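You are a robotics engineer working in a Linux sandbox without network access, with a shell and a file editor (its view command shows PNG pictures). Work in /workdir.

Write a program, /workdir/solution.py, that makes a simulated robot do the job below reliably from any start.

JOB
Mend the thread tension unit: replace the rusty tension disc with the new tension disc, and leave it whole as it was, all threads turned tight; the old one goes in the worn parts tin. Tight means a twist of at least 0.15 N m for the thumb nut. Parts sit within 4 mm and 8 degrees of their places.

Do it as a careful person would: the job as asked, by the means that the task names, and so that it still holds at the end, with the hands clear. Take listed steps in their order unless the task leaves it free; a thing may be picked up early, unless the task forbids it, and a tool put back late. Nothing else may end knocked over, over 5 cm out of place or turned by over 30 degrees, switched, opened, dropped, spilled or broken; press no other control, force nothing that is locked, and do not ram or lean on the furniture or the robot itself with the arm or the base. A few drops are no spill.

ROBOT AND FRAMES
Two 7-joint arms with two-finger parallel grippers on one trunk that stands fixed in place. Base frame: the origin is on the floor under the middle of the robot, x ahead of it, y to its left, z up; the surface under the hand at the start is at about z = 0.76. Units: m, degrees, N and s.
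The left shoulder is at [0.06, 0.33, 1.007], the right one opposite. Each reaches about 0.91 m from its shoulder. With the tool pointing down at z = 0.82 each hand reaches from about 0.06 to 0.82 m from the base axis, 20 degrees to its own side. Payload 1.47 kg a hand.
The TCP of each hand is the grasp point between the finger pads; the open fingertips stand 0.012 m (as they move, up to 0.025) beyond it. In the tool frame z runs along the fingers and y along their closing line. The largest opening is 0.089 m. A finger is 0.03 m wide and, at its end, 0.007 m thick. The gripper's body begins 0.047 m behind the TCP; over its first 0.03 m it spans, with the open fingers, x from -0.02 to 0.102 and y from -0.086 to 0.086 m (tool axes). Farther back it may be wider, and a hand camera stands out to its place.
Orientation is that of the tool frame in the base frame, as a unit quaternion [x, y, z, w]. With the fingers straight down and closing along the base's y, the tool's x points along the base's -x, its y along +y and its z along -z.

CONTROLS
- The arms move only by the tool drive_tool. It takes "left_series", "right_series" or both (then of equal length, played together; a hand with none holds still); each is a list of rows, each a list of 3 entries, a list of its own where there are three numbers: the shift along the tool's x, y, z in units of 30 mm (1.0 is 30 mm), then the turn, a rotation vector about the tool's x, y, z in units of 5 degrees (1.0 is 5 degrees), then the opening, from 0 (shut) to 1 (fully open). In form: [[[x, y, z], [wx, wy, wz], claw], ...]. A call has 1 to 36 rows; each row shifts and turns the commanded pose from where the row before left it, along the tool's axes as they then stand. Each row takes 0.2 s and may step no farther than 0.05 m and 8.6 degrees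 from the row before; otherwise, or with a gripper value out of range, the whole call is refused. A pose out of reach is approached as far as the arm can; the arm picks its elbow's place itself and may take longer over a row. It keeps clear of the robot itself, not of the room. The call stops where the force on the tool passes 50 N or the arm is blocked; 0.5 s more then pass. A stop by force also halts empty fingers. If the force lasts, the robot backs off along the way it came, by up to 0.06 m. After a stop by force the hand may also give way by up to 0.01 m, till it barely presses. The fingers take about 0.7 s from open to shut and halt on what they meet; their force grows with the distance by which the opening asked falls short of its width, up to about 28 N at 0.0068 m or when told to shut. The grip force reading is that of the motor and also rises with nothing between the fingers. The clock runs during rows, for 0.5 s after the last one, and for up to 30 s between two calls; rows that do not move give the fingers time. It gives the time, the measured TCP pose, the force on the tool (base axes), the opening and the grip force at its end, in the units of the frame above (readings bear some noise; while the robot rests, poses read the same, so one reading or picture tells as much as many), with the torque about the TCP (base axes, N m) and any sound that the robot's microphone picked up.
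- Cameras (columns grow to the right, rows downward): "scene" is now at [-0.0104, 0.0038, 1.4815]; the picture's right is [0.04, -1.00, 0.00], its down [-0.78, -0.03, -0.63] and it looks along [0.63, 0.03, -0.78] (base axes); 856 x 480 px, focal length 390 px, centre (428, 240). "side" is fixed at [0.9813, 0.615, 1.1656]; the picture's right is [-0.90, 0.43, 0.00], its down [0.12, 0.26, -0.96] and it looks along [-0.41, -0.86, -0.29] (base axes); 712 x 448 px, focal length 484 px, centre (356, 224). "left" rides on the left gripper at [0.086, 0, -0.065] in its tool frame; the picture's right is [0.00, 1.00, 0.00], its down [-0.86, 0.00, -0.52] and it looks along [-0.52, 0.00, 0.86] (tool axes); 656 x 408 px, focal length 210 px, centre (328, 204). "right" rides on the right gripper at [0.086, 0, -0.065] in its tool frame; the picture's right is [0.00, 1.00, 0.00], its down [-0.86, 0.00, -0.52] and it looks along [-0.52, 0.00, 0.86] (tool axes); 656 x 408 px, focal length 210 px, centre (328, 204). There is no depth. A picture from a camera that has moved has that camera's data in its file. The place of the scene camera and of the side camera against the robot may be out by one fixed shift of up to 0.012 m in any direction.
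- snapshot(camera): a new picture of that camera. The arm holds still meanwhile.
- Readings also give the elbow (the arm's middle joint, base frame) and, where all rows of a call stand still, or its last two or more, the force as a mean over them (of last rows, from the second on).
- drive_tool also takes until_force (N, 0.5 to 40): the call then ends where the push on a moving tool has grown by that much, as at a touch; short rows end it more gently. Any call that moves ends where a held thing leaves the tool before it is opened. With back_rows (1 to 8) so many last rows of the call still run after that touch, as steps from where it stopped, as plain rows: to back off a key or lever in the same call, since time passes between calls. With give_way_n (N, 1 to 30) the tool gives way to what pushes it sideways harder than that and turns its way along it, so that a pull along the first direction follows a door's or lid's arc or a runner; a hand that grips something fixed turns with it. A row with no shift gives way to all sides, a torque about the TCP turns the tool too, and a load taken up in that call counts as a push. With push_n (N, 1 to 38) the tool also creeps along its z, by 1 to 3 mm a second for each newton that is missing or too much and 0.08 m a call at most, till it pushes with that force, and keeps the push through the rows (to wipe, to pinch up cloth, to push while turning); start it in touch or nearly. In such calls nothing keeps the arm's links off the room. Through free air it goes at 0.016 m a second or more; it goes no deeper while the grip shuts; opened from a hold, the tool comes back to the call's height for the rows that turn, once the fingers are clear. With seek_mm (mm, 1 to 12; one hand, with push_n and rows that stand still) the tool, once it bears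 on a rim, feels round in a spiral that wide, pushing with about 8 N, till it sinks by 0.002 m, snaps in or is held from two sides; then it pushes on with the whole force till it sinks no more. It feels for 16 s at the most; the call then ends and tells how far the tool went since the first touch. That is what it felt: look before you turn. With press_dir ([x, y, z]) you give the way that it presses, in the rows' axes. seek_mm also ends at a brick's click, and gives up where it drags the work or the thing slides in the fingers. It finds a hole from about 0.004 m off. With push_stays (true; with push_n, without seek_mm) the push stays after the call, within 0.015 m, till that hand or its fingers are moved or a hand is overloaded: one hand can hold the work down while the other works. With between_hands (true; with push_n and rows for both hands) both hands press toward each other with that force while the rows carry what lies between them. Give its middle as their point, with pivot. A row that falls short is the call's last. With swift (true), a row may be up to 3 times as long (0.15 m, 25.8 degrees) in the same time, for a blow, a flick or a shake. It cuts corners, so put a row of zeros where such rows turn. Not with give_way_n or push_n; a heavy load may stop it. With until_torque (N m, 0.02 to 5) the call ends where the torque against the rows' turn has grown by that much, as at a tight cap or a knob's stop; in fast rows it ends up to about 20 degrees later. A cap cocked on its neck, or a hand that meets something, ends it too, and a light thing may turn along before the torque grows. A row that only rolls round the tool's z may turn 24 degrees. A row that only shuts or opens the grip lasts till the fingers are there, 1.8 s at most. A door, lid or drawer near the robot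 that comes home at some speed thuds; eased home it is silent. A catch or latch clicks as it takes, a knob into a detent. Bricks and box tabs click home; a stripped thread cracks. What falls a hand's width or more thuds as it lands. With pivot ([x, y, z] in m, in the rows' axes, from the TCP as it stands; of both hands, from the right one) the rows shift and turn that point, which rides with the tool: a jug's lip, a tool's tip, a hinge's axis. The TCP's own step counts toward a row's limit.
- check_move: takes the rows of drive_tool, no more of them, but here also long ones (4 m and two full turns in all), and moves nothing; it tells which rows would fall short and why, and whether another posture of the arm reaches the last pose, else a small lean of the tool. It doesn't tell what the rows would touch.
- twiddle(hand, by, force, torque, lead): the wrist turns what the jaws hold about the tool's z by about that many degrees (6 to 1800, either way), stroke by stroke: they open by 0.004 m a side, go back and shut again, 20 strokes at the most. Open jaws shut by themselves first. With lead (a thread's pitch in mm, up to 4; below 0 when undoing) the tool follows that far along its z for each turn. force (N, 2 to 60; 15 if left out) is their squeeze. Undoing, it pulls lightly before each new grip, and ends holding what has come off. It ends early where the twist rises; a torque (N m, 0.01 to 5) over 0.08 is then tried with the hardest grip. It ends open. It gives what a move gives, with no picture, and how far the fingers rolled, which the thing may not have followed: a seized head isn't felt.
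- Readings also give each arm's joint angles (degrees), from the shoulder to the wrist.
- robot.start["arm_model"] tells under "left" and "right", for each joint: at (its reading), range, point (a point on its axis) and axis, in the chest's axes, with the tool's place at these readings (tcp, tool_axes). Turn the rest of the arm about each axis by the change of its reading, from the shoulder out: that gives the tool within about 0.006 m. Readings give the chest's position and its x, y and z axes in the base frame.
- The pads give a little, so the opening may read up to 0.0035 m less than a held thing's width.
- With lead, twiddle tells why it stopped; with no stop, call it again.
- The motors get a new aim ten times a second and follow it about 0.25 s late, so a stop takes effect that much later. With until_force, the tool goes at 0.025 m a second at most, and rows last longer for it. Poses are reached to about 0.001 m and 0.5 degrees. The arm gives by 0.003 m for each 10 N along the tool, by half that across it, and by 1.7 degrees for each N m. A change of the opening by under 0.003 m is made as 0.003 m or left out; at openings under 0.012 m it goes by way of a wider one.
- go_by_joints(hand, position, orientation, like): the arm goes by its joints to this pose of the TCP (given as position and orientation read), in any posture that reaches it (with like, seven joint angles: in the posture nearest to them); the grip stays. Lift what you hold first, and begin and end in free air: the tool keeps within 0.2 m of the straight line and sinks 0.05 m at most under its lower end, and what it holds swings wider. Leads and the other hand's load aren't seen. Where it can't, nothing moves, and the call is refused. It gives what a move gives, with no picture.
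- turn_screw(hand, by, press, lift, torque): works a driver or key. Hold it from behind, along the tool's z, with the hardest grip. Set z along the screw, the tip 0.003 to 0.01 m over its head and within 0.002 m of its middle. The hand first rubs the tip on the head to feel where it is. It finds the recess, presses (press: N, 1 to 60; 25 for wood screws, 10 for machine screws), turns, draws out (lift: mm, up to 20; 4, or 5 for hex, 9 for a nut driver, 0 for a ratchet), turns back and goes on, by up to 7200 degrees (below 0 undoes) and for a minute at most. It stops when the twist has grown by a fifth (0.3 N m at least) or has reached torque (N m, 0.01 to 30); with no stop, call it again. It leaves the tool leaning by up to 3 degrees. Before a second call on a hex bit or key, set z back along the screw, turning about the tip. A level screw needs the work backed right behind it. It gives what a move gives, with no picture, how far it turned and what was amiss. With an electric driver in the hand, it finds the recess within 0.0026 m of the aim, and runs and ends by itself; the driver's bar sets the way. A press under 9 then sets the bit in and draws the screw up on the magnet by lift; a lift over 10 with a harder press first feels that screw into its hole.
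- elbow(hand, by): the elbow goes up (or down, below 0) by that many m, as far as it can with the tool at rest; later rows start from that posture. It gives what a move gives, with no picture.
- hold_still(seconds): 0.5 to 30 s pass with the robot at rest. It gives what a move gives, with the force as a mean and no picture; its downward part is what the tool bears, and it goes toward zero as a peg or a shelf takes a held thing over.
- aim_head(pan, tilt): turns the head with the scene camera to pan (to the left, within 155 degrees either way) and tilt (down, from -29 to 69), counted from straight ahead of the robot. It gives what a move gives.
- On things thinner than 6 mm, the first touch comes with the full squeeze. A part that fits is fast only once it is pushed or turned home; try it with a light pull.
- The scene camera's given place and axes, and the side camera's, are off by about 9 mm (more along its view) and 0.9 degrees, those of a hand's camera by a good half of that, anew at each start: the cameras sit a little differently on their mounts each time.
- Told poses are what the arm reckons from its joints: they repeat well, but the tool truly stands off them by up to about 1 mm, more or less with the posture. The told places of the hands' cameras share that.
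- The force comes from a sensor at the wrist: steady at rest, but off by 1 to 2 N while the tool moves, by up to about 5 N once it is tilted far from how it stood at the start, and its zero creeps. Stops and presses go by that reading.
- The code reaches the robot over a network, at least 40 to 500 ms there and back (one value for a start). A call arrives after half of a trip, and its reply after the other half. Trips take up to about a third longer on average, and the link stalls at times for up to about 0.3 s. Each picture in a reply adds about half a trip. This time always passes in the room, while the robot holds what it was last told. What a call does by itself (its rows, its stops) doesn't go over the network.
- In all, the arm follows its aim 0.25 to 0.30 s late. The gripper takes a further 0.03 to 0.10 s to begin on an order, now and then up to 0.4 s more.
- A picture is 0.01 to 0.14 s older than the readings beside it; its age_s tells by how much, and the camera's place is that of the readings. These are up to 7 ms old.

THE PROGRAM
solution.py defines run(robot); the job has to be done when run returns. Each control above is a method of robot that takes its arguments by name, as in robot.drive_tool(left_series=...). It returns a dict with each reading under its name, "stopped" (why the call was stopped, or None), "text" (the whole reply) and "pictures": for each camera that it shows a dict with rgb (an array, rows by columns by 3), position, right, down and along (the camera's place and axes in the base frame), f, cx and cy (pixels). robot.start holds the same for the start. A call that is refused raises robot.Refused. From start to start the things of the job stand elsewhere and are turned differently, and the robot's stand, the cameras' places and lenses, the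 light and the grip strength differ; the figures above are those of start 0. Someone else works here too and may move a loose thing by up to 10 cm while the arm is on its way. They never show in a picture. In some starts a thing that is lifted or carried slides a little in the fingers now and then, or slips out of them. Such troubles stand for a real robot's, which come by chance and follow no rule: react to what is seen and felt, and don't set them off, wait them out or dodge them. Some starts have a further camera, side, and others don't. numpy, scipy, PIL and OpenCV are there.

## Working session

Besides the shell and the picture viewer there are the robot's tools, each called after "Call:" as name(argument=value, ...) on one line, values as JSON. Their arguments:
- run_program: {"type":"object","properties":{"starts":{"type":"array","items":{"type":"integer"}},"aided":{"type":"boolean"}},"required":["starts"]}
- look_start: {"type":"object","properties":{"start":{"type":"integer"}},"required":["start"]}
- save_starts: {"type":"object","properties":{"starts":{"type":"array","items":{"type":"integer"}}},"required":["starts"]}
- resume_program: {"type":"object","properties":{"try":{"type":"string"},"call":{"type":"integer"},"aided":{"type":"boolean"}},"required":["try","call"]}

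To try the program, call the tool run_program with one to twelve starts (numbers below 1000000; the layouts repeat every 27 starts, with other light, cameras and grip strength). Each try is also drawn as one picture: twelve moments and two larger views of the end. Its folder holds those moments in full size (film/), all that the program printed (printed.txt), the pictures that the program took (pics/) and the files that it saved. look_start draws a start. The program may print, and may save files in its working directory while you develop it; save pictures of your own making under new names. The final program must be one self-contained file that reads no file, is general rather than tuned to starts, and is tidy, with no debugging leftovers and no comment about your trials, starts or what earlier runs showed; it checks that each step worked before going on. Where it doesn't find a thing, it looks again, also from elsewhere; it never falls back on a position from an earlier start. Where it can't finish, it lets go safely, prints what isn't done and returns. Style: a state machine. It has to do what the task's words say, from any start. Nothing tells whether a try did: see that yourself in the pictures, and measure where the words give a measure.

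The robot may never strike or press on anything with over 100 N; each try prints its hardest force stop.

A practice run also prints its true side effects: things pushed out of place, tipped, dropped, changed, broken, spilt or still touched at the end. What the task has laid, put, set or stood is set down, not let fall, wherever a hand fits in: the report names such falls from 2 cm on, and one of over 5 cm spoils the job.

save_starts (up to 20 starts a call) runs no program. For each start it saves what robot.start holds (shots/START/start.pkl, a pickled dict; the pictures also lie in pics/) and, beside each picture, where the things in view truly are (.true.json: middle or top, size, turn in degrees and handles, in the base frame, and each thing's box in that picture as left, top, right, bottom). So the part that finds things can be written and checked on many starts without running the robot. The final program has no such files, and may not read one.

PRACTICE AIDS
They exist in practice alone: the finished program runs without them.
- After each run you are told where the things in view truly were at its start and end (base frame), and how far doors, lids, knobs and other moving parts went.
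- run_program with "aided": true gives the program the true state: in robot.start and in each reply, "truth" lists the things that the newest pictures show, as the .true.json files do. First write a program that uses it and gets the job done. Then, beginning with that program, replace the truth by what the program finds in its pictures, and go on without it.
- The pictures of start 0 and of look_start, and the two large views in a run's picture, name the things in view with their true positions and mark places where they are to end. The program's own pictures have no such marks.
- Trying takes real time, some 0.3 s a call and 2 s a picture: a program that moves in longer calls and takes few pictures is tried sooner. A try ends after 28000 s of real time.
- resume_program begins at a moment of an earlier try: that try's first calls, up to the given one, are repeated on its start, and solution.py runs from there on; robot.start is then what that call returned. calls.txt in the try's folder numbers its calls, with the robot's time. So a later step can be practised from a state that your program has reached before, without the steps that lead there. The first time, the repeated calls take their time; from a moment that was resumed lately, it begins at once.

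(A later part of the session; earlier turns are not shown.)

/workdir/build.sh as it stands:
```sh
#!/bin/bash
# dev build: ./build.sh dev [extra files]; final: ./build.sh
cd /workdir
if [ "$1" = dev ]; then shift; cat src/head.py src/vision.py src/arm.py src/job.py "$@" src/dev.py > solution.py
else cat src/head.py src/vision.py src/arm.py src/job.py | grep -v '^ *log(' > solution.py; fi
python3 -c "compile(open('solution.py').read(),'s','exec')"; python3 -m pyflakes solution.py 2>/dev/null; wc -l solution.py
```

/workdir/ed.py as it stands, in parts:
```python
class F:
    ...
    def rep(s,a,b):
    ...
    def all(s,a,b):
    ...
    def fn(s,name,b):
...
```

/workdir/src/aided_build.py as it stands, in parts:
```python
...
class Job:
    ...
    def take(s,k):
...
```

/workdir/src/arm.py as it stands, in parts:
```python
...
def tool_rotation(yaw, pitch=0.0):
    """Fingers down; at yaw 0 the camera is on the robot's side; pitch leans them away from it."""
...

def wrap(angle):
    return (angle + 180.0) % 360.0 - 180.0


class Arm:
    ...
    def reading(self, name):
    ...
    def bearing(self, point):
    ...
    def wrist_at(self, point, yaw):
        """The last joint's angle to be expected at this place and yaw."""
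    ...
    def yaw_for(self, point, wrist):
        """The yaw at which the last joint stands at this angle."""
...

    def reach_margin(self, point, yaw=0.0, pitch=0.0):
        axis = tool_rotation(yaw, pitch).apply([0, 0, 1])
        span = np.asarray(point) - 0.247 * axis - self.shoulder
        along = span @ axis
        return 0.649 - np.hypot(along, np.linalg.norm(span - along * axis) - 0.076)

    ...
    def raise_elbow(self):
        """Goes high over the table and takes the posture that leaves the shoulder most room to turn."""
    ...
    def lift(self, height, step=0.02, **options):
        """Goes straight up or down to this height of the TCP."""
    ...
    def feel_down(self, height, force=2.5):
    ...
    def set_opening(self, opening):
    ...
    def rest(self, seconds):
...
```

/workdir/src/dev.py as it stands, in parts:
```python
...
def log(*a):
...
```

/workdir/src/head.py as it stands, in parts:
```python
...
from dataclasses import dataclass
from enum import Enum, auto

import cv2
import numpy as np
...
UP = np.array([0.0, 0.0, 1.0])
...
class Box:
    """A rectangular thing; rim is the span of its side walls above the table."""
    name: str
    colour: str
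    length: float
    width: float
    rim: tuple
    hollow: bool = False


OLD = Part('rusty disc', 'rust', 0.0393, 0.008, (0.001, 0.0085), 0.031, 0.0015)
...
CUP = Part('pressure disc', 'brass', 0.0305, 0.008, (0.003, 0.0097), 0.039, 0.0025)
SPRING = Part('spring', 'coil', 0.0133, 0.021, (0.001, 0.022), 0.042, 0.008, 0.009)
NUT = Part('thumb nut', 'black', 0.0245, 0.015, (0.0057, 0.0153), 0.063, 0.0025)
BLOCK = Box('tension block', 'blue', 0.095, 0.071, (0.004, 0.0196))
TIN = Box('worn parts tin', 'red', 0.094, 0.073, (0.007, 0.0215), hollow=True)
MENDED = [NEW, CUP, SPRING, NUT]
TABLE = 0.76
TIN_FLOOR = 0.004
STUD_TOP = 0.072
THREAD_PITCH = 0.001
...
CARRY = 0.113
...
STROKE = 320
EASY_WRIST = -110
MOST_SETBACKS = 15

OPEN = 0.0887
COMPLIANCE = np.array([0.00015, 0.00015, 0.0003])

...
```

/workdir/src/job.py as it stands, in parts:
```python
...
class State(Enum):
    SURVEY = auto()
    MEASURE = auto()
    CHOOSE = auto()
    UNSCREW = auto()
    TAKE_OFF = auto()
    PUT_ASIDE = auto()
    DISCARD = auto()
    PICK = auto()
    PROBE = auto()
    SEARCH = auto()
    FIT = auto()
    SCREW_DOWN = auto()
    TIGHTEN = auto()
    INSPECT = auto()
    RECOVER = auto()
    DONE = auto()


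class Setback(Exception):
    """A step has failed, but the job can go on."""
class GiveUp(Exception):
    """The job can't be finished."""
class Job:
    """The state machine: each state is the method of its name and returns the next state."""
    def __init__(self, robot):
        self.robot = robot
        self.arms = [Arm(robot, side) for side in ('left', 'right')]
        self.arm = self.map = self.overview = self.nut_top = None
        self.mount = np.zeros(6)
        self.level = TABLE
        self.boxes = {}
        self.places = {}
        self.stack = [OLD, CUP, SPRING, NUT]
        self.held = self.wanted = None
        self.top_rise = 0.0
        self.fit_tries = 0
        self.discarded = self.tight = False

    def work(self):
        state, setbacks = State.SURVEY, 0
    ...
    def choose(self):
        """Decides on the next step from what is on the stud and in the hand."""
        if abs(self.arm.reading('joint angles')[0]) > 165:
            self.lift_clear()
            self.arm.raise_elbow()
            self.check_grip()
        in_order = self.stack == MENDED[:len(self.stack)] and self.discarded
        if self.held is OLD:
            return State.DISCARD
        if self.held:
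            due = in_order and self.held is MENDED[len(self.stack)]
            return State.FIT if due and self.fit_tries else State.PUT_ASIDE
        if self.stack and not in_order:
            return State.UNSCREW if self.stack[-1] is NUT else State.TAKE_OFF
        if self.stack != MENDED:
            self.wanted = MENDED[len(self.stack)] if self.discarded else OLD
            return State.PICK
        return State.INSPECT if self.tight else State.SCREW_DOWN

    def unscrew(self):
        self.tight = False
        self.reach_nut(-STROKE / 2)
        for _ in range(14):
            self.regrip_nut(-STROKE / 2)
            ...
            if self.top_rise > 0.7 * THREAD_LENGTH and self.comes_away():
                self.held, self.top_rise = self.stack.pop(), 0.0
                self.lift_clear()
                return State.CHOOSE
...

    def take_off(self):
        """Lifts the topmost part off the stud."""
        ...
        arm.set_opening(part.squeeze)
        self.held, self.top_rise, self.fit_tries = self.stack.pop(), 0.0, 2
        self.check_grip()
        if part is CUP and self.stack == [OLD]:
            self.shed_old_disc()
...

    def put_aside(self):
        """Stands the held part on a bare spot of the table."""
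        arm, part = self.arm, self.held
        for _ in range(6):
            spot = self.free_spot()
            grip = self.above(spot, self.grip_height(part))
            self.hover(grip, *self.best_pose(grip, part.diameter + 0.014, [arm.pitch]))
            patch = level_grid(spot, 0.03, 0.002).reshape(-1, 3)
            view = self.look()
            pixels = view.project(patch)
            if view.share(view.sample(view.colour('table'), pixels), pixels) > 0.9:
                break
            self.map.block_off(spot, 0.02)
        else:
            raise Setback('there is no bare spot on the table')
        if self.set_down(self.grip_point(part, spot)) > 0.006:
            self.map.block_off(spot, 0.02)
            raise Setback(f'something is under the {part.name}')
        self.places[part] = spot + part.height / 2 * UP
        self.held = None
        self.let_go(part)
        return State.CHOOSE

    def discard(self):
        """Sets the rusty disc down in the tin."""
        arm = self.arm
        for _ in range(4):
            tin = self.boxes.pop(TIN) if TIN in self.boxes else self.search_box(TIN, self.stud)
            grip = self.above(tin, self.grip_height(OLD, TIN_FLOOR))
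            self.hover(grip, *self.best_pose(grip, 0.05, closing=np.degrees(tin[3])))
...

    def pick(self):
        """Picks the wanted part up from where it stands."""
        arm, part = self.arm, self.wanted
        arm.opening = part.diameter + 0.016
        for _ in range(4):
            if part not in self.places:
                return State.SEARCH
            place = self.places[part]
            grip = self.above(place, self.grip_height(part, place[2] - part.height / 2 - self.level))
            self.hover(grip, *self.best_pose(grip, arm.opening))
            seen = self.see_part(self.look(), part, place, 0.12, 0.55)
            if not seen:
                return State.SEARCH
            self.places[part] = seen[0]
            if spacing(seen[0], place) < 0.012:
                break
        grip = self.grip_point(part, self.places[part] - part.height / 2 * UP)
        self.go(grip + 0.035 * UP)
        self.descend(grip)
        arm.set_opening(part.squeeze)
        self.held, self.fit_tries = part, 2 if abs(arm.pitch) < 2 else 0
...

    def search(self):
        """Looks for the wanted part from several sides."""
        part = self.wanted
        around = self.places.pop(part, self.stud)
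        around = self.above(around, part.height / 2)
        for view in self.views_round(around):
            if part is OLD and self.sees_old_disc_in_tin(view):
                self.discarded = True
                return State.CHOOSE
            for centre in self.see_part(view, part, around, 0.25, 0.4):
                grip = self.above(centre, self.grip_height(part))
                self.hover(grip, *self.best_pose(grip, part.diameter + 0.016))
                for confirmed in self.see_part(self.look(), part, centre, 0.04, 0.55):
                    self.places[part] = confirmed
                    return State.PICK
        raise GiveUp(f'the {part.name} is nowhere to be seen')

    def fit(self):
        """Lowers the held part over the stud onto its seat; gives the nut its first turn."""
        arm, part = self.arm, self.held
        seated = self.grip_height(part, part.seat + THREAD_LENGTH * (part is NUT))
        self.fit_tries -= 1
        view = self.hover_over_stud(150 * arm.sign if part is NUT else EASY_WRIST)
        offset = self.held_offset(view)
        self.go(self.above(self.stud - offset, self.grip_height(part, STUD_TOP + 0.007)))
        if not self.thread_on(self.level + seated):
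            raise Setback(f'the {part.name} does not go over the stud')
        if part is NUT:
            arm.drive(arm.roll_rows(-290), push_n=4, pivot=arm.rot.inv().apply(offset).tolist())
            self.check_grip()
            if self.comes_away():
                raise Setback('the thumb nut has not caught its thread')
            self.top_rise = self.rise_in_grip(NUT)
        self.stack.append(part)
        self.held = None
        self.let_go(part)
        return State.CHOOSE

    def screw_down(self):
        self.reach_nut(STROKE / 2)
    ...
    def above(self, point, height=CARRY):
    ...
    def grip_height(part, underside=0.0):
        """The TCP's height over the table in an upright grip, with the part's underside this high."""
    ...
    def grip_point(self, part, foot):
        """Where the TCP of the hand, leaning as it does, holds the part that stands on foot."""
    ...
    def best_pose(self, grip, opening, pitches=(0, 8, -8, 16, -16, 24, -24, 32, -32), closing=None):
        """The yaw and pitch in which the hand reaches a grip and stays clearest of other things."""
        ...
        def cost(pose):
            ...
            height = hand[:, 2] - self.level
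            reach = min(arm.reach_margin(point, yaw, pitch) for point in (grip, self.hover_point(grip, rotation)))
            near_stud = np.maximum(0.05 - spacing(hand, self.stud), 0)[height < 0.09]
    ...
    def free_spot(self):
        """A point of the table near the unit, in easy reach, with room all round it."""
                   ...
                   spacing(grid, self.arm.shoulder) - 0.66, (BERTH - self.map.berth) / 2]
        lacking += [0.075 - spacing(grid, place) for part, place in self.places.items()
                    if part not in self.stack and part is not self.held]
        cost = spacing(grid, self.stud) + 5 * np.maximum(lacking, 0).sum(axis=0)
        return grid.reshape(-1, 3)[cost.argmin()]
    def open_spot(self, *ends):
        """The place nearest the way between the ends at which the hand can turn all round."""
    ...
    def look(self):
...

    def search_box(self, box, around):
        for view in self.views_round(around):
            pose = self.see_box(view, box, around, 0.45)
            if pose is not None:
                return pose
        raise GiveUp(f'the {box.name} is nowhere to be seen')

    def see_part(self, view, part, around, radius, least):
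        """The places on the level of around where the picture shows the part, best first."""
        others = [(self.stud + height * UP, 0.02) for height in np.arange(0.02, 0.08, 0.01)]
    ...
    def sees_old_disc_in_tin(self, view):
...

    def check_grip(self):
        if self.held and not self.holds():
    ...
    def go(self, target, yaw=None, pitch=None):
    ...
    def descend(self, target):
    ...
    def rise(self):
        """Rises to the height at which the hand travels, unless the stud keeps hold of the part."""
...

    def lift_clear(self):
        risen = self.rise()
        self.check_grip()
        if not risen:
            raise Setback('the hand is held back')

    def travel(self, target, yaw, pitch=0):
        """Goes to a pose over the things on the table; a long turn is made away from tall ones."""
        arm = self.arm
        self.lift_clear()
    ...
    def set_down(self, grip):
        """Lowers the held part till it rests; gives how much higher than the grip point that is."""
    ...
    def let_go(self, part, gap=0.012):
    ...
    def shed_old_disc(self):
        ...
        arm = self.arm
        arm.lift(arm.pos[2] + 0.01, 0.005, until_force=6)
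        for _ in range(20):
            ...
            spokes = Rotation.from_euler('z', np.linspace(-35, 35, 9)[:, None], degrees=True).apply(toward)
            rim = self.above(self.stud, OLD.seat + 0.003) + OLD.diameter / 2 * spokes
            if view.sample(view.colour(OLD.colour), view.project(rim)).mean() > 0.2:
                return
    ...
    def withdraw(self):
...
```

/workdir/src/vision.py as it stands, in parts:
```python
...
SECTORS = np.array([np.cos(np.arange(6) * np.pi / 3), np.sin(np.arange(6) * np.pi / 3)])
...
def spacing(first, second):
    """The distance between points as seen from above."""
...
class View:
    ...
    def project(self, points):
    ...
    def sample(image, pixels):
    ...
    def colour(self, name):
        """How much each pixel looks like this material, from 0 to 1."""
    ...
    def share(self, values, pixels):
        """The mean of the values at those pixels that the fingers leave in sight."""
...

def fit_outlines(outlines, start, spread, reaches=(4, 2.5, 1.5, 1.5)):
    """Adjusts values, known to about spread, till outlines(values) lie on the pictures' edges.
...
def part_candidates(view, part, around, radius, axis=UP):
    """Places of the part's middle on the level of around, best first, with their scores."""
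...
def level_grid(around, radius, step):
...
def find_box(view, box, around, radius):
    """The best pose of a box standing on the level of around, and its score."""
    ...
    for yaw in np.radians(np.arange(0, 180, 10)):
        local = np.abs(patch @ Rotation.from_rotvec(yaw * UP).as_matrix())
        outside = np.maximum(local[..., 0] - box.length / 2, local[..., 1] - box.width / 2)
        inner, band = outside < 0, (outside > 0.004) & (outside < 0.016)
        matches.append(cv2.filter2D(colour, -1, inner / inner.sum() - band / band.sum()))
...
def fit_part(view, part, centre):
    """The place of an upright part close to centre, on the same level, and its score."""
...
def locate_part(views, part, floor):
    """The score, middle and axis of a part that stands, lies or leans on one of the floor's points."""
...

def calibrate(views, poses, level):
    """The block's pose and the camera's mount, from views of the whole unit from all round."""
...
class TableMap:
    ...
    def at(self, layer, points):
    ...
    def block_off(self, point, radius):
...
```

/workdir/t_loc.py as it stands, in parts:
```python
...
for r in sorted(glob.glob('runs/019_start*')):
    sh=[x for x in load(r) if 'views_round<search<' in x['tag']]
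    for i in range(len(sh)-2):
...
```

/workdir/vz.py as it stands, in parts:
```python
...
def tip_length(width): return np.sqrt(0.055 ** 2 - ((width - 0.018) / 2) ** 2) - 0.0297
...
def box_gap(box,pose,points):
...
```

```bash
cd /workdir; cat > e5.py <<'EOF'
from ed import F
h=F('head')
h.rep('''    """A rectangular thing; rim is the span of its side walls above the table."""''','''    """A rectangular thing; rim is the span of its side walls above the table, floor the height at
    which something rests on or in it."""''')
h.rep("    hollow: bool = False\n",'''    floor: float

    @property
    def hollow(self):
        return self.floor < self.rim[0]


@dataclass
class Grip:
    """A pose of the hand: the place of the TCP, its yaw and its pitch."""
    point: np.ndarray
    yaw: float
    pitch: float
''')
h.rep("(0.004, 0.0196))","(0.004, 0.0196), 0.02)")
h.rep("(0.007, 0.0215), hollow=True)","(0.007, 0.0215), 0.004)")
h.rep("TIN_FLOOR = 0.004\n","")
h.rep("EASY_WRIST = -110\n","EASY_WRIST = -110\nLEANS = (0, 8, -8, 16, -16, 24, -24, 32, -32)\nLOWEST_PITCH = -65\nFINGER_GAP = 0.014\n")
v=F('vision')
v.rep('''def fit_outlines(''','''def box_gap(box, pose, points):
    """How far points lie outside the box as seen from above; below 0 inside it."""
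    local = np.abs((points - pose[:3]) @ Rotation.from_rotvec(pose[3] * UP).as_matrix())
    return np.maximum(local[..., 0] - box.length / 2, local[..., 1] - box.width / 2)


def fit_outlines(''')
v.rep('''        local = np.abs(patch @ Rotation.from_rotvec(yaw * UP).as_matrix())
        outside = np.maximum(local[..., 0] - box.length / 2, local[..., 1] - box.width / 2)
''','''        outside = box_gap(box, np.array([0, 0, 0, yaw]), patch)
''')
v.rep('''def calibrate(views''','''def right_side_up(views, part, centre, axis, floor):
    return centre, axis * np.sign(axis[2] + 1e-9)


def calibrate(views''')
a=F('arm')
a.rep('''def wrap(angle):''','''def hand_outline(opening):
    """Points, in the tool frame, on the fingers, on the camera's housing and under the wrist."""
    sections = ((0.011, 0, 0.024), (0.011, 0.007, 0.024), (0.015, 0.015, 0.004), (0.015, 0.03, -0.02),
                (0.02, 0.042, -0.047))
    fingers = [[x, side * (opening / 2 + y), z] for half, y, z in sections
               for side in (1, -1) for x in (-half, 0, half)]
    housing = [[x, y, -0.047] for x in (0.05, 0.075, 0.102) for y in (-0.025, 0, 0.025)]
    wrist = [[-0.045, y, z] for y in (-0.04, 0, 0.04) for z in (-0.09, -0.13, -0.17, -0.21)]
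    return np.array(fingers + housing + wrist)


def wrap(angle):''')
a.fn('reach_margin','''
    def reach_margin(self, point, axis=-UP):
        """How far inside its reach the arm is with the TCP at this point and the fingers along axis."""
        span = np.asarray(point) - 0.247 * axis - self.shoulder
        along = span @ axis
        stretch = np.hypot(along, np.linalg.norm(span - along * axis) - 0.076)
        return min(0.649 - stretch, stretch - 0.2)
''')
j=F('job')
j.all('TIN_FLOOR','TIN.floor')
j.rep("    SEARCH = auto()\n","    SEARCH = auto()\n    GRASP = auto()\n")
j.rep("        self.top_rise = 0.0\n        self.fit_tries = 0\n","        self.top_rise = 0.0\n        self.axis = UP\n        self.grip = None\n        self.fit_tries = 0\n")
j.rep('''        if self.held is OLD:
            return State.DISCARD
        if self.held:
            due''','''        if self.held is OLD and not self.tilt:
            return State.DISCARD
        if self.held:
            due''')
j.rep('''                self.held, self.top_rise = self.stack.pop(), 0.0
                self.lift_clear()''','''                self.take(self.stack.pop())
                self.lift_clear()''')
j.rep('''        self.held, self.top_rise, self.fit_tries = self.stack.pop(), 0.0, 2
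        self.check_grip()
''','''        self.take(self.stack.pop())
''')
j.rep("        self.axis = UP\n        self.grip = None\n","        self.axis = UP\n        self.grip = None\n        self.tilt = self.grip_pitch = 0.0\n")
j.rep('''    def check_grip(self):''','''    def take(self, part, tilt=0.0):
        """Notes that the fingers have shut on this part, which stood so many degrees off upright."""
        self.held, self.tilt, self.grip_pitch, self.top_rise = part, tilt, self.arm.pitch, 0.0
        self.fit_tries = 0 if tilt or abs(self.grip_pitch) > 2 else 2
        self.check_grip()

    def check_grip(self):''')
j.fn('put_aside','''
    def put_aside(self):
        """Stands the held part on a bare spot of the table; one that was lying is tipped upright."""
        part = self.held
        pitch = max(self.grip_pitch - max(self.tilt - 12, 0), LOWEST_PITCH)
        for _ in range(6):
            spot = self.free_spot()
            grip = self.best_grip(part, spot + part.clearance * UP, [pitch])
            self.hover(Grip(grip.point, grip.yaw, 0) if self.tilt else grip)
            view = self.look()
            pixels = view.project(level_grid(spot, 0.03, 0.002).reshape(-1, 3))
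            if view.share(view.sample(view.colour('table'), pixels), pixels) > 0.9:
                break
            self.map.block_off(spot, 0.02)
        else:
            raise Setback('there is no bare spot on the table')
        if self.tilt:
            self.go(self.arm.pos, pitch=pitch)
        if self.set_down(grip.point) > 0.006 and not self.tilt:
            self.map.block_off(spot, 0.02)
            raise Setback(f'something is under the {part.name}')
        self.places[part] = spot + part.height / 2 * UP
        self.held = None
        self.let_go(part)
        self.wanted = part
        return State.SEARCH if self.tilt else State.CHOOSE
''')
j.rep('''            grip = self.above(tin, self.grip_height(OLD, TIN.floor))
            self.hover(grip, *self.best_pose(grip, 0.05, closing=np.degrees(tin[3])))
''','''            tips = self.above(tin, TIN.floor + OLD.clearance)
            grip = self.best_grip(OLD, tips, yaws=np.degrees(tin[3]) + np.array([80, 90, 100, 260, 270, 280]))
            self.hover(grip)
''')
j.rep("if self.set_down(self.grip_point(OLD, seen[:3] + TIN.floor * UP)) > 0.012:","if self.set_down(grip.point + (seen - tin)[:3] * [1, 1, 0]) > 0.012:")
j.fn('pick','''
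    def pick(self):
        """Goes over the wanted part and makes sure that it stands where it is known to be."""
        part = self.wanted
        if part not in self.places:
            return State.SEARCH
        place = self.places[part]
        self.arm.opening = part.diameter + FINGER_GAP
        self.grip = self.best_grip(part, place + (part.clearance - part.height / 2) * UP, sidesteps=(0, 0.006, -0.006))
        self.hover(self.grip)
        view = self.look()
        found = [fit_part(view, part, centre) for _, centre in part_candidates(view, part, place, 0.02)[:2]]
        centre, score = max(found, key=lambda each: each[1], default=(place, 0))
        log('   pick', part.name, centre, score)
        if score < (0.55 if spacing(centre, place) < 0.002 else 0.68):
            return State.SEARCH
        self.grip.point += centre - place
        self.places[part], self.axis = centre, UP
        return State.GRASP
''')
j.fn('search','''
    def search(self):
        """Looks for the wanted part from several places, and makes out how it stands or lies."""
        part = self.wanted
        self.arm.opening = OPEN
        ruled_out = []
        for station in self.stations(self.places.pop(part, self.stud)):
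            views = self.views_from(station, 0.19)
            if part is OLD and any(self.sees_old_disc_in_tin(view) for view in views):
                self.discarded = True
                return State.CHOOSE
            for _ in range(3):
                score, rough, _ = locate_part(views, part, self.floor(station, 0.2, 0.002, ruled_out))
                log('   rough', part.name, score, rough)
                if score < 0.45:
                    break
                close = self.views_from(self.open_spot(rough), CARRY)
                score, centre, axis = locate_part(close, part, self.floor(rough, 0.025, 0.001, ruled_out))
                log('   close', part.name, score, centre, axis)
                if score > 0.6:
                    self.places[part], self.axis = right_side_up(close, part, centre, axis, self.floor_under(centre))
                    self.grip = self.plan_grasp()
                    return State.GRASP
                ruled_out.append(rough)
        raise GiveUp(f'the {part.name} is nowhere to be seen')

    def grasp(self):
        """Takes the wanted part in the grip planned for it."""
        arm, part, grip = self.arm, self.wanted, self.grip
        arm.opening = part.diameter + FINGER_GAP
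        if spacing(arm.pos, self.hover_point(grip)) > 0.025 or abs(arm.yaw - grip.yaw) > 5:
            self.hover(grip)
        self.go(grip.point + 0.035 * UP, grip.yaw, grip.pitch)
        self.descend(grip.point)
        arm.set_opening(part.squeeze)
        self.take(part, np.degrees(np.arccos(self.axis[2])))
        self.lift_clear()
        return State.CHOOSE
''')
j.fn('grip_point','')
j.fn('best_pose','''
    def plan_grasp(self):
        """The best grip on the wanted part; a lying one is held with its top to the camera's side."""
        part = self.wanted
        centre = self.places[part]
        if self.axis[2] == 1:
            return self.best_grip(part, centre + (part.clearance - part.height / 2) * UP, sidesteps=(0, 0.006, -0.006))
        tips = np.append(centre[:2], max(centre[2] - 0.005, self.floor_under(centre)[2] + 0.002))
        if self.axis[2] == -1:
            return self.best_grip(part, tips, [16])
        heading = np.degrees(np.arctan2(-self.axis[1], -self.axis[0]))
        either_way = part not in (CUP, NUT) and self.axis[2] < 0.2
        return self.best_grip(part, tips, [8, 0, 16, -8, -16, -24], [heading, heading + 180][:1 + either_way],
                              (0.005, 0.01, 0, -0.005, -0.01))

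    def best_grip(self, part, tips, pitches=LEANS, yaws=range(0, 360, 10), sidesteps=(0,)):
        """The grip that brings the fingertips to tips, or a sidestep along the pads from there, in
        easy reach and clearest of other things; the first pitch and sidestep are preferred."""
        arm, outline = self.arm, hand_outline(part.diameter + FINGER_GAP)
        rated = []
        for yaw, pitch, sidestep in product(yaws, pitches, sidesteps):
            wrist = np.clip(wrap(arm.wrist_at(tips, yaw)), -165, 165)
            yaw = arm.yaw_for(tips, wrist)
            rotation = tool_rotation(yaw, pitch)
            axis = rotation.apply(UP)
            point = (tips + 0.008 * np.hypot(*axis[:2]) * UP + 0.004 * axis * [1, 1, 0]
                     - tip_length(part.diameter) * axis + tool_rotation(yaw).apply([sidestep, 0, 0]))
            grip = Grip(point, yaw, pitch)
            reach = min(arm.reach_margin(place, axis) for place in (point, self.hover_point(grip)))
            facing = np.cos(np.radians(yaw - arm.bearing(tips)))
            rated.append((5000 * max(0.012 - reach, 0) + self.crowding(point + rotation.apply(outline), part)
                          + abs(pitch - pitches[0]) + 1000 * abs(sidestep - sidesteps[0]) + 2 * max(abs(wrist) - 140, 0)
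                          + (200 * max(facing + 0.2, 0) if pitch < min(LEANS) else 20 * max(-facing, 0))
                          + 0.02 * abs(yaw - arm.yaw), grip))
        return min(rated, key=lambda each: each[0])[1]

    def crowding(self, hand, part):
        """A cost for how close these points of the hand come to things other than the part."""
        height = hand[:, 2] - self.level
        depths = [np.minimum(0.03 - spacing(hand, self.stud), 0.09 - height)]
        for box, pose in self.boxes.items():
            gap = box_gap(box, pose, hand)
            depths.append(np.minimum(0.005 - (np.abs(gap) if box.hollow else gap), box.rim[1] + 0.001 - height))
        for other, place in self.loose_parts(part):
            depths.append(np.minimum(other.diameter / 2 + 0.006 - spacing(hand, place), 0.025 - height))
        near_stud = np.maximum(0.05 - spacing(hand, self.stud), 0)[height < 0.09]
        near_things = np.maximum(0.015 - self.map.at(self.map.room, hand), 0)[height < 0.04]
        near_tall = np.maximum(0.04 - self.map.at(self.map.berth, hand), 0)
        return (5000 * np.maximum(depths, 0).sum() + 100 * (near_stud.sum() + near_things.sum())
                + 30 * near_tall.sum())
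''')
j.fn('hover_point','''
    def hover_point(self, grip):
        """Where the hand stands at the height of travel, drawn back from a grip along its fingers."""
        axis = tool_rotation(grip.yaw, max(grip.pitch, min(LEANS))).apply(UP)
        return grip.point + axis * (self.level + CARRY - grip.point[2]) / axis[2]

    def loose_parts(self, but):
        """The parts that stand about, with their places."""
        return [(part, place) for part, place in self.places.items() if part not in self.stack and part is not but]

    def floor_under(self, points):
        """The points of the table, of the block's top or of the tin's floor under these."""
        height = self.level + sum(box.floor * (box_gap(box, pose, points) < 0) for box, pose in self.boxes.items())
        return points * [1, 1, 0] + np.multiply.outer(height, UP)

    def floor(self, around, radius, step, ruled_out):
        """A grid of the points round a place on which the wanted part may rest."""
        grid = level_grid(around, radius, step).reshape(-1, 3)
        free = (self.map.at(self.map.margin, grid) > 0) & (spacing(grid, self.stud) > 0.018)
        for place in ruled_out + [place for _, place in self.loose_parts(self.wanted)]:
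            free &= spacing(grid, place) > 0.015
        return self.floor_under(grid[free])
''')
j.rep('''        lacking += [0.075 - spacing(grid, place) for part, place in self.places.items()
                    if part not in self.stack and part is not self.held]
''','''        lacking += [0.075 - spacing(grid, place) for _, place in self.loose_parts(self.held)]
''')
j.fn('views_round','''
    def stations(self, point):
        """Places from which to look for something: near the point first, then all round it."""
        shifts = [(0, 0), *(0.22 * SECTORS.T)]
        return [self.open_spot(point[:2] + shift) for shift in shifts]

    def views_from(self, spot, height):
        """Three pictures of what is round a spot, from all sides."""
        views = []
        for wrist in np.array([120, 0, -120]) * (1 if self.arm.wrist > 0 else -1):
            self.travel(self.above(spot, height), self.arm.yaw_for(spot, wrist))
            views.append(self.look())
        return views
''')
j.fn('search_box','''
    def search_box(self, box, around):
        for station in self.stations(around):
            score, pose = max((find_box(view, box, station, 0.35)[::-1] for view in self.views_from(station, 0.19)),
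                              key=lambda each: each[0])
            if score > 0.45:
                return pose
        raise GiveUp(f'the {box.name} is nowhere to be seen')
''')
j.fn('see_part','')
j.fn('hover','''
    def hover(self, grip):
        self.travel(self.hover_point(grip), grip.yaw, grip.pitch)
''')
j.fn('lift_clear','''
    def lift_clear(self):
        risen = self.rise()
        self.check_grip()
        if not risen:
            raise Setback('the hand is held back')
        if self.arm.pitch < min(LEANS) - 2:
            self.go(self.arm.pos, pitch=0)
''')
j.rep('''        if abs(self.arm.reading('joint angles')[0]) > 165:
            self.lift_clear()
''','''        self.lift_clear()
        if abs(self.arm.reading('joint angles')[0]) > 165:
''')
j.rep("arm.lift(arm.pos[2] + 0.01, 0.005, until_force=6)","arm.lift(arm.pos[2] + 0.013, 0.005, until_force=6)")
j.rep("OLD.seat + 0.003) + OLD.diameter","OLD.seat + 0.0075) + OLD.diameter")
j.rep("view.project(rim)).mean() > 0.2:","view.project(rim)).mean() > 0.3:")
h.rep("from enum import Enum, auto\n","from enum import Enum, auto\nfrom itertools import product\n")
EOF
python3 e5.py; sed -i '/^def box_gap/,$d' vz.py; cat > src/toss_test.py <<'EOF'

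MOST_SETBACKS=40
_put=Job.put_aside; _disc=Job.discard; _rng=None; _count={}
def _toss(self,orig):
    global _rng
    if _rng is None: _rng=np.random.default_rng(int(abs(sum(self.robot.start['right_position']))*1e4)+TOSS_SEED)
    part=self.held; _count[part]=_count.get(part,0)+1
    if self.tilt or _count[part]>TOSSES.get(part.name,0): return orig(self)
    for _ in range(200):
        a=_rng.uniform(0,2*np.pi); p=self.stud+_rng.uniform(0.065,0.11)*np.array([np.cos(a),np.sin(a),0])
        if self.map.at(self.map.berth,p)>0.1 and spacing(p,self.arm.shoulder)<0.68 and all(spacing(p,q)>0.05 for _,q in self.loose_parts(part)): break
    flip=part in(CUP,NUT) and _rng.random()<FLIP
    pitch=_rng.uniform(-65,-50) if part is not SPRING else _rng.uniform(-60,-35)
    g=self.best_grip(part,p+0.025*UP,[pitch])
    self.hover(Grip(g.point,g.yaw,0)); self.go(self.arm.pos,pitch=pitch-25*(part is not SPRING)-12*flip)
    self.arm.feel_down(self.level+0.05,2)
    log('   TOSS',part.name)
    self.arm.set_opening(part.diameter+0.01)
    raise Setback('tossed')
Job.put_aside=lambda s:_toss(s,_put)
Job.discard=lambda s:_toss(s,_disc)
TOSS_SEED=0; FLIP=0.4
TOSSES={'spring':1,'pressure disc':1,'rusty disc':1,'thumb nut':1}
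EOF
./build.sh dev src/toss_test.py
```

```text
1457 solution.py
```

```bash
cd /workdir; cat > e6.py <<'EOF'
from ed import F
j=F('job')
j.fn('choose','''
    def choose(self):
        """Decides on the next step from what is on the stud and in the hand."""
        self.lift_clear()
        if abs(self.arm.reading('joint angles')[0]) > 165:
            self.arm.raise_elbow()
            self.check_grip()
        if self.held:
            if self.held is self.due is OLD and not self.tilt:
                return State.DISCARD
            return State.FIT if self.held is self.due and self.fit_tries else State.PUT_ASIDE
        if self.due:
            self.wanted = self.due
            return State.PICK
        if not self.discarded:
            return State.UNSCREW if self.stack[-1] is NUT else State.TAKE_OFF
        return State.INSPECT if self.tight else State.SCREW_DOWN
''')
j.rep('''    # ------------------------------------------------------------ states
''','''    @property
    def due(self):
        """The part, off the stud, that has to go to its place next."""
        if self.discarded:
            return [*MENDED, None][len(self.stack)]
        return None if self.stack else OLD

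    # ------------------------------------------------------------ states
''')
j.rep('''                    self.grip = self.plan_grasp()
                    return State.GRASP
''','''                    self.grip = self.plan_grasp()
                    can_stay = self.axis[2] == 1 and spacing(centre, self.stud) > 0.08 and part is not self.due
                    return State.CHOOSE if can_stay else State.GRASP
''')
v=F('vision')
v.rep("    return centre, axis * np.sign(axis[2] + 1e-9)","    return centre, UP if abs(axis[2]) > 0.87 else axis * np.sign(axis[2] + 1e-9)")
EOF
python3 e6.py; cat > src/toss_test.py <<'EOF'

MOST_SETBACKS=40
_put=Job.put_aside; _disc=Job.discard; _search=Job.search; _rng=None; _count={}; _lies={}
def _toss(self,orig):
    global _rng
    if _rng is None: _rng=np.random.default_rng(int(abs(sum(self.robot.start['right_position']))*1e4)+TOSS_SEED)
    part=self.held
    if self.tilt or _count.get(part,0)>=TOSSES.get(part.name,0): return orig(self)
    _count[part]=_count.get(part,0)+1
    for _ in range(200):
        a=_rng.uniform(0,2*np.pi); p=self.stud+_rng.uniform(0.06,0.1)*np.array([np.cos(a),np.sin(a),0])
        if self.map.at(self.map.berth,p)>0.1 and spacing(p,self.arm.shoulder)<0.68 and all(spacing(p,q)>0.05 for _,q in self.loose_parts(part)): break
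    pitch=_rng.uniform(-68,-40) if part in(SPRING,NUT) else _rng.uniform(-80,-60)
    g=self.best_grip(part,p+0.025*UP,[pitch])
    self.hover(Grip(g.point,g.yaw,0)); self.go(self.arm.pos,pitch=pitch)
    self.arm.feel_down(self.level+(0.03 if part is NUT else 0.045),2)
    log('   TOSS',part.name)
    self.arm.set_opening(part.diameter+0.01)
    raise Setback('tossed')
def _lie(self):
    r=_search(self); part=self.wanted
    if part in(CUP,NUT,OLD) and not self.discarded and _lies.get(part,0)<LIES and self.axis[2]==1 and _rng.random()<0.7:
        _lies[part]=_lies.get(part,0)+1; self.axis=-UP; self.grip=self.plan_grasp(); log('   LIE'); return State.GRASP
    return r
Job.put_aside=lambda s:_toss(s,_put)
Job.discard=lambda s:_toss(s,_disc)
Job.search=_lie
_pick=Job.pick
Job.pick=lambda s: (s.withdraw(),State.DONE)[1] if s.discarded and STOP_EARLY else _pick(s)
TOSS_SEED=0; LIES=1; STOP_EARLY=True
TOSSES={'spring':1,'pressure disc':1,'rusty disc':1,'thumb nut':1}
EOF
./build.sh dev src/toss_test.py; cat > ev.py <<'EOF'
import re,sys
for d in sys.argv[1:]:
    print('==',d[5:],open(d+'/printed.txt').read().strip().split('\n')[-1][:150]); st={}; n=0
    for l in open(d+'/log.txt'):
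        m=re.match(r'#(\d+)',l); n=m.group(1) if m else n
        for k,a,b,c,y,t in re.findall(r'(\w{3})\[(-?\d+), (-?\d+), (-?\d+)\] y(-?\d+) t(\d+)',l): st[k]=(int(a),int(b),int(c),int(t))
        m=re.match(r'   (rough|close) (\D+) ([\d.]+) (.*)',l)
        if m:
            k={'thumb nut':'nut','spring':'spr','pressure disc':'cup','rusty disc':'old','new disc':'new'}[m.group(2)]
            v=[float(x) for x in re.findall(r'-?\d+\.\d*',m.group(4))]; T=st.get(k)
            if m.group(1)=='rough': print(' ',n,k,'r%.2f'%float(m.group(3)),'e%d'%max(abs(v[i]*1000-T[i]) for i in range(3)) if v else '',end='' if float(m.group(3))>0.45 else '\n')
            else:
                import math
                print(' c%.2f'%float(m.group(3)),[round(v[i]*1000-T[i]) for i in range(3)] if v else '','tilt %d true %d z%d'%(math.degrees(math.acos(v[5])) if v else -1,T[3],T[2]),'blk d%d'%math.hypot(T[0]-st['blk'][0],T[1]-st['blk'][1]))
        elif re.match(r'   (TOSS|LIE|INJ)|Trace|\w*Error',l): print(' ',n,l.strip()[:100])
        elif 'rest<recover' in l: print(' ',n,'recover')
EOF
```

```text
1471 solution.py
```

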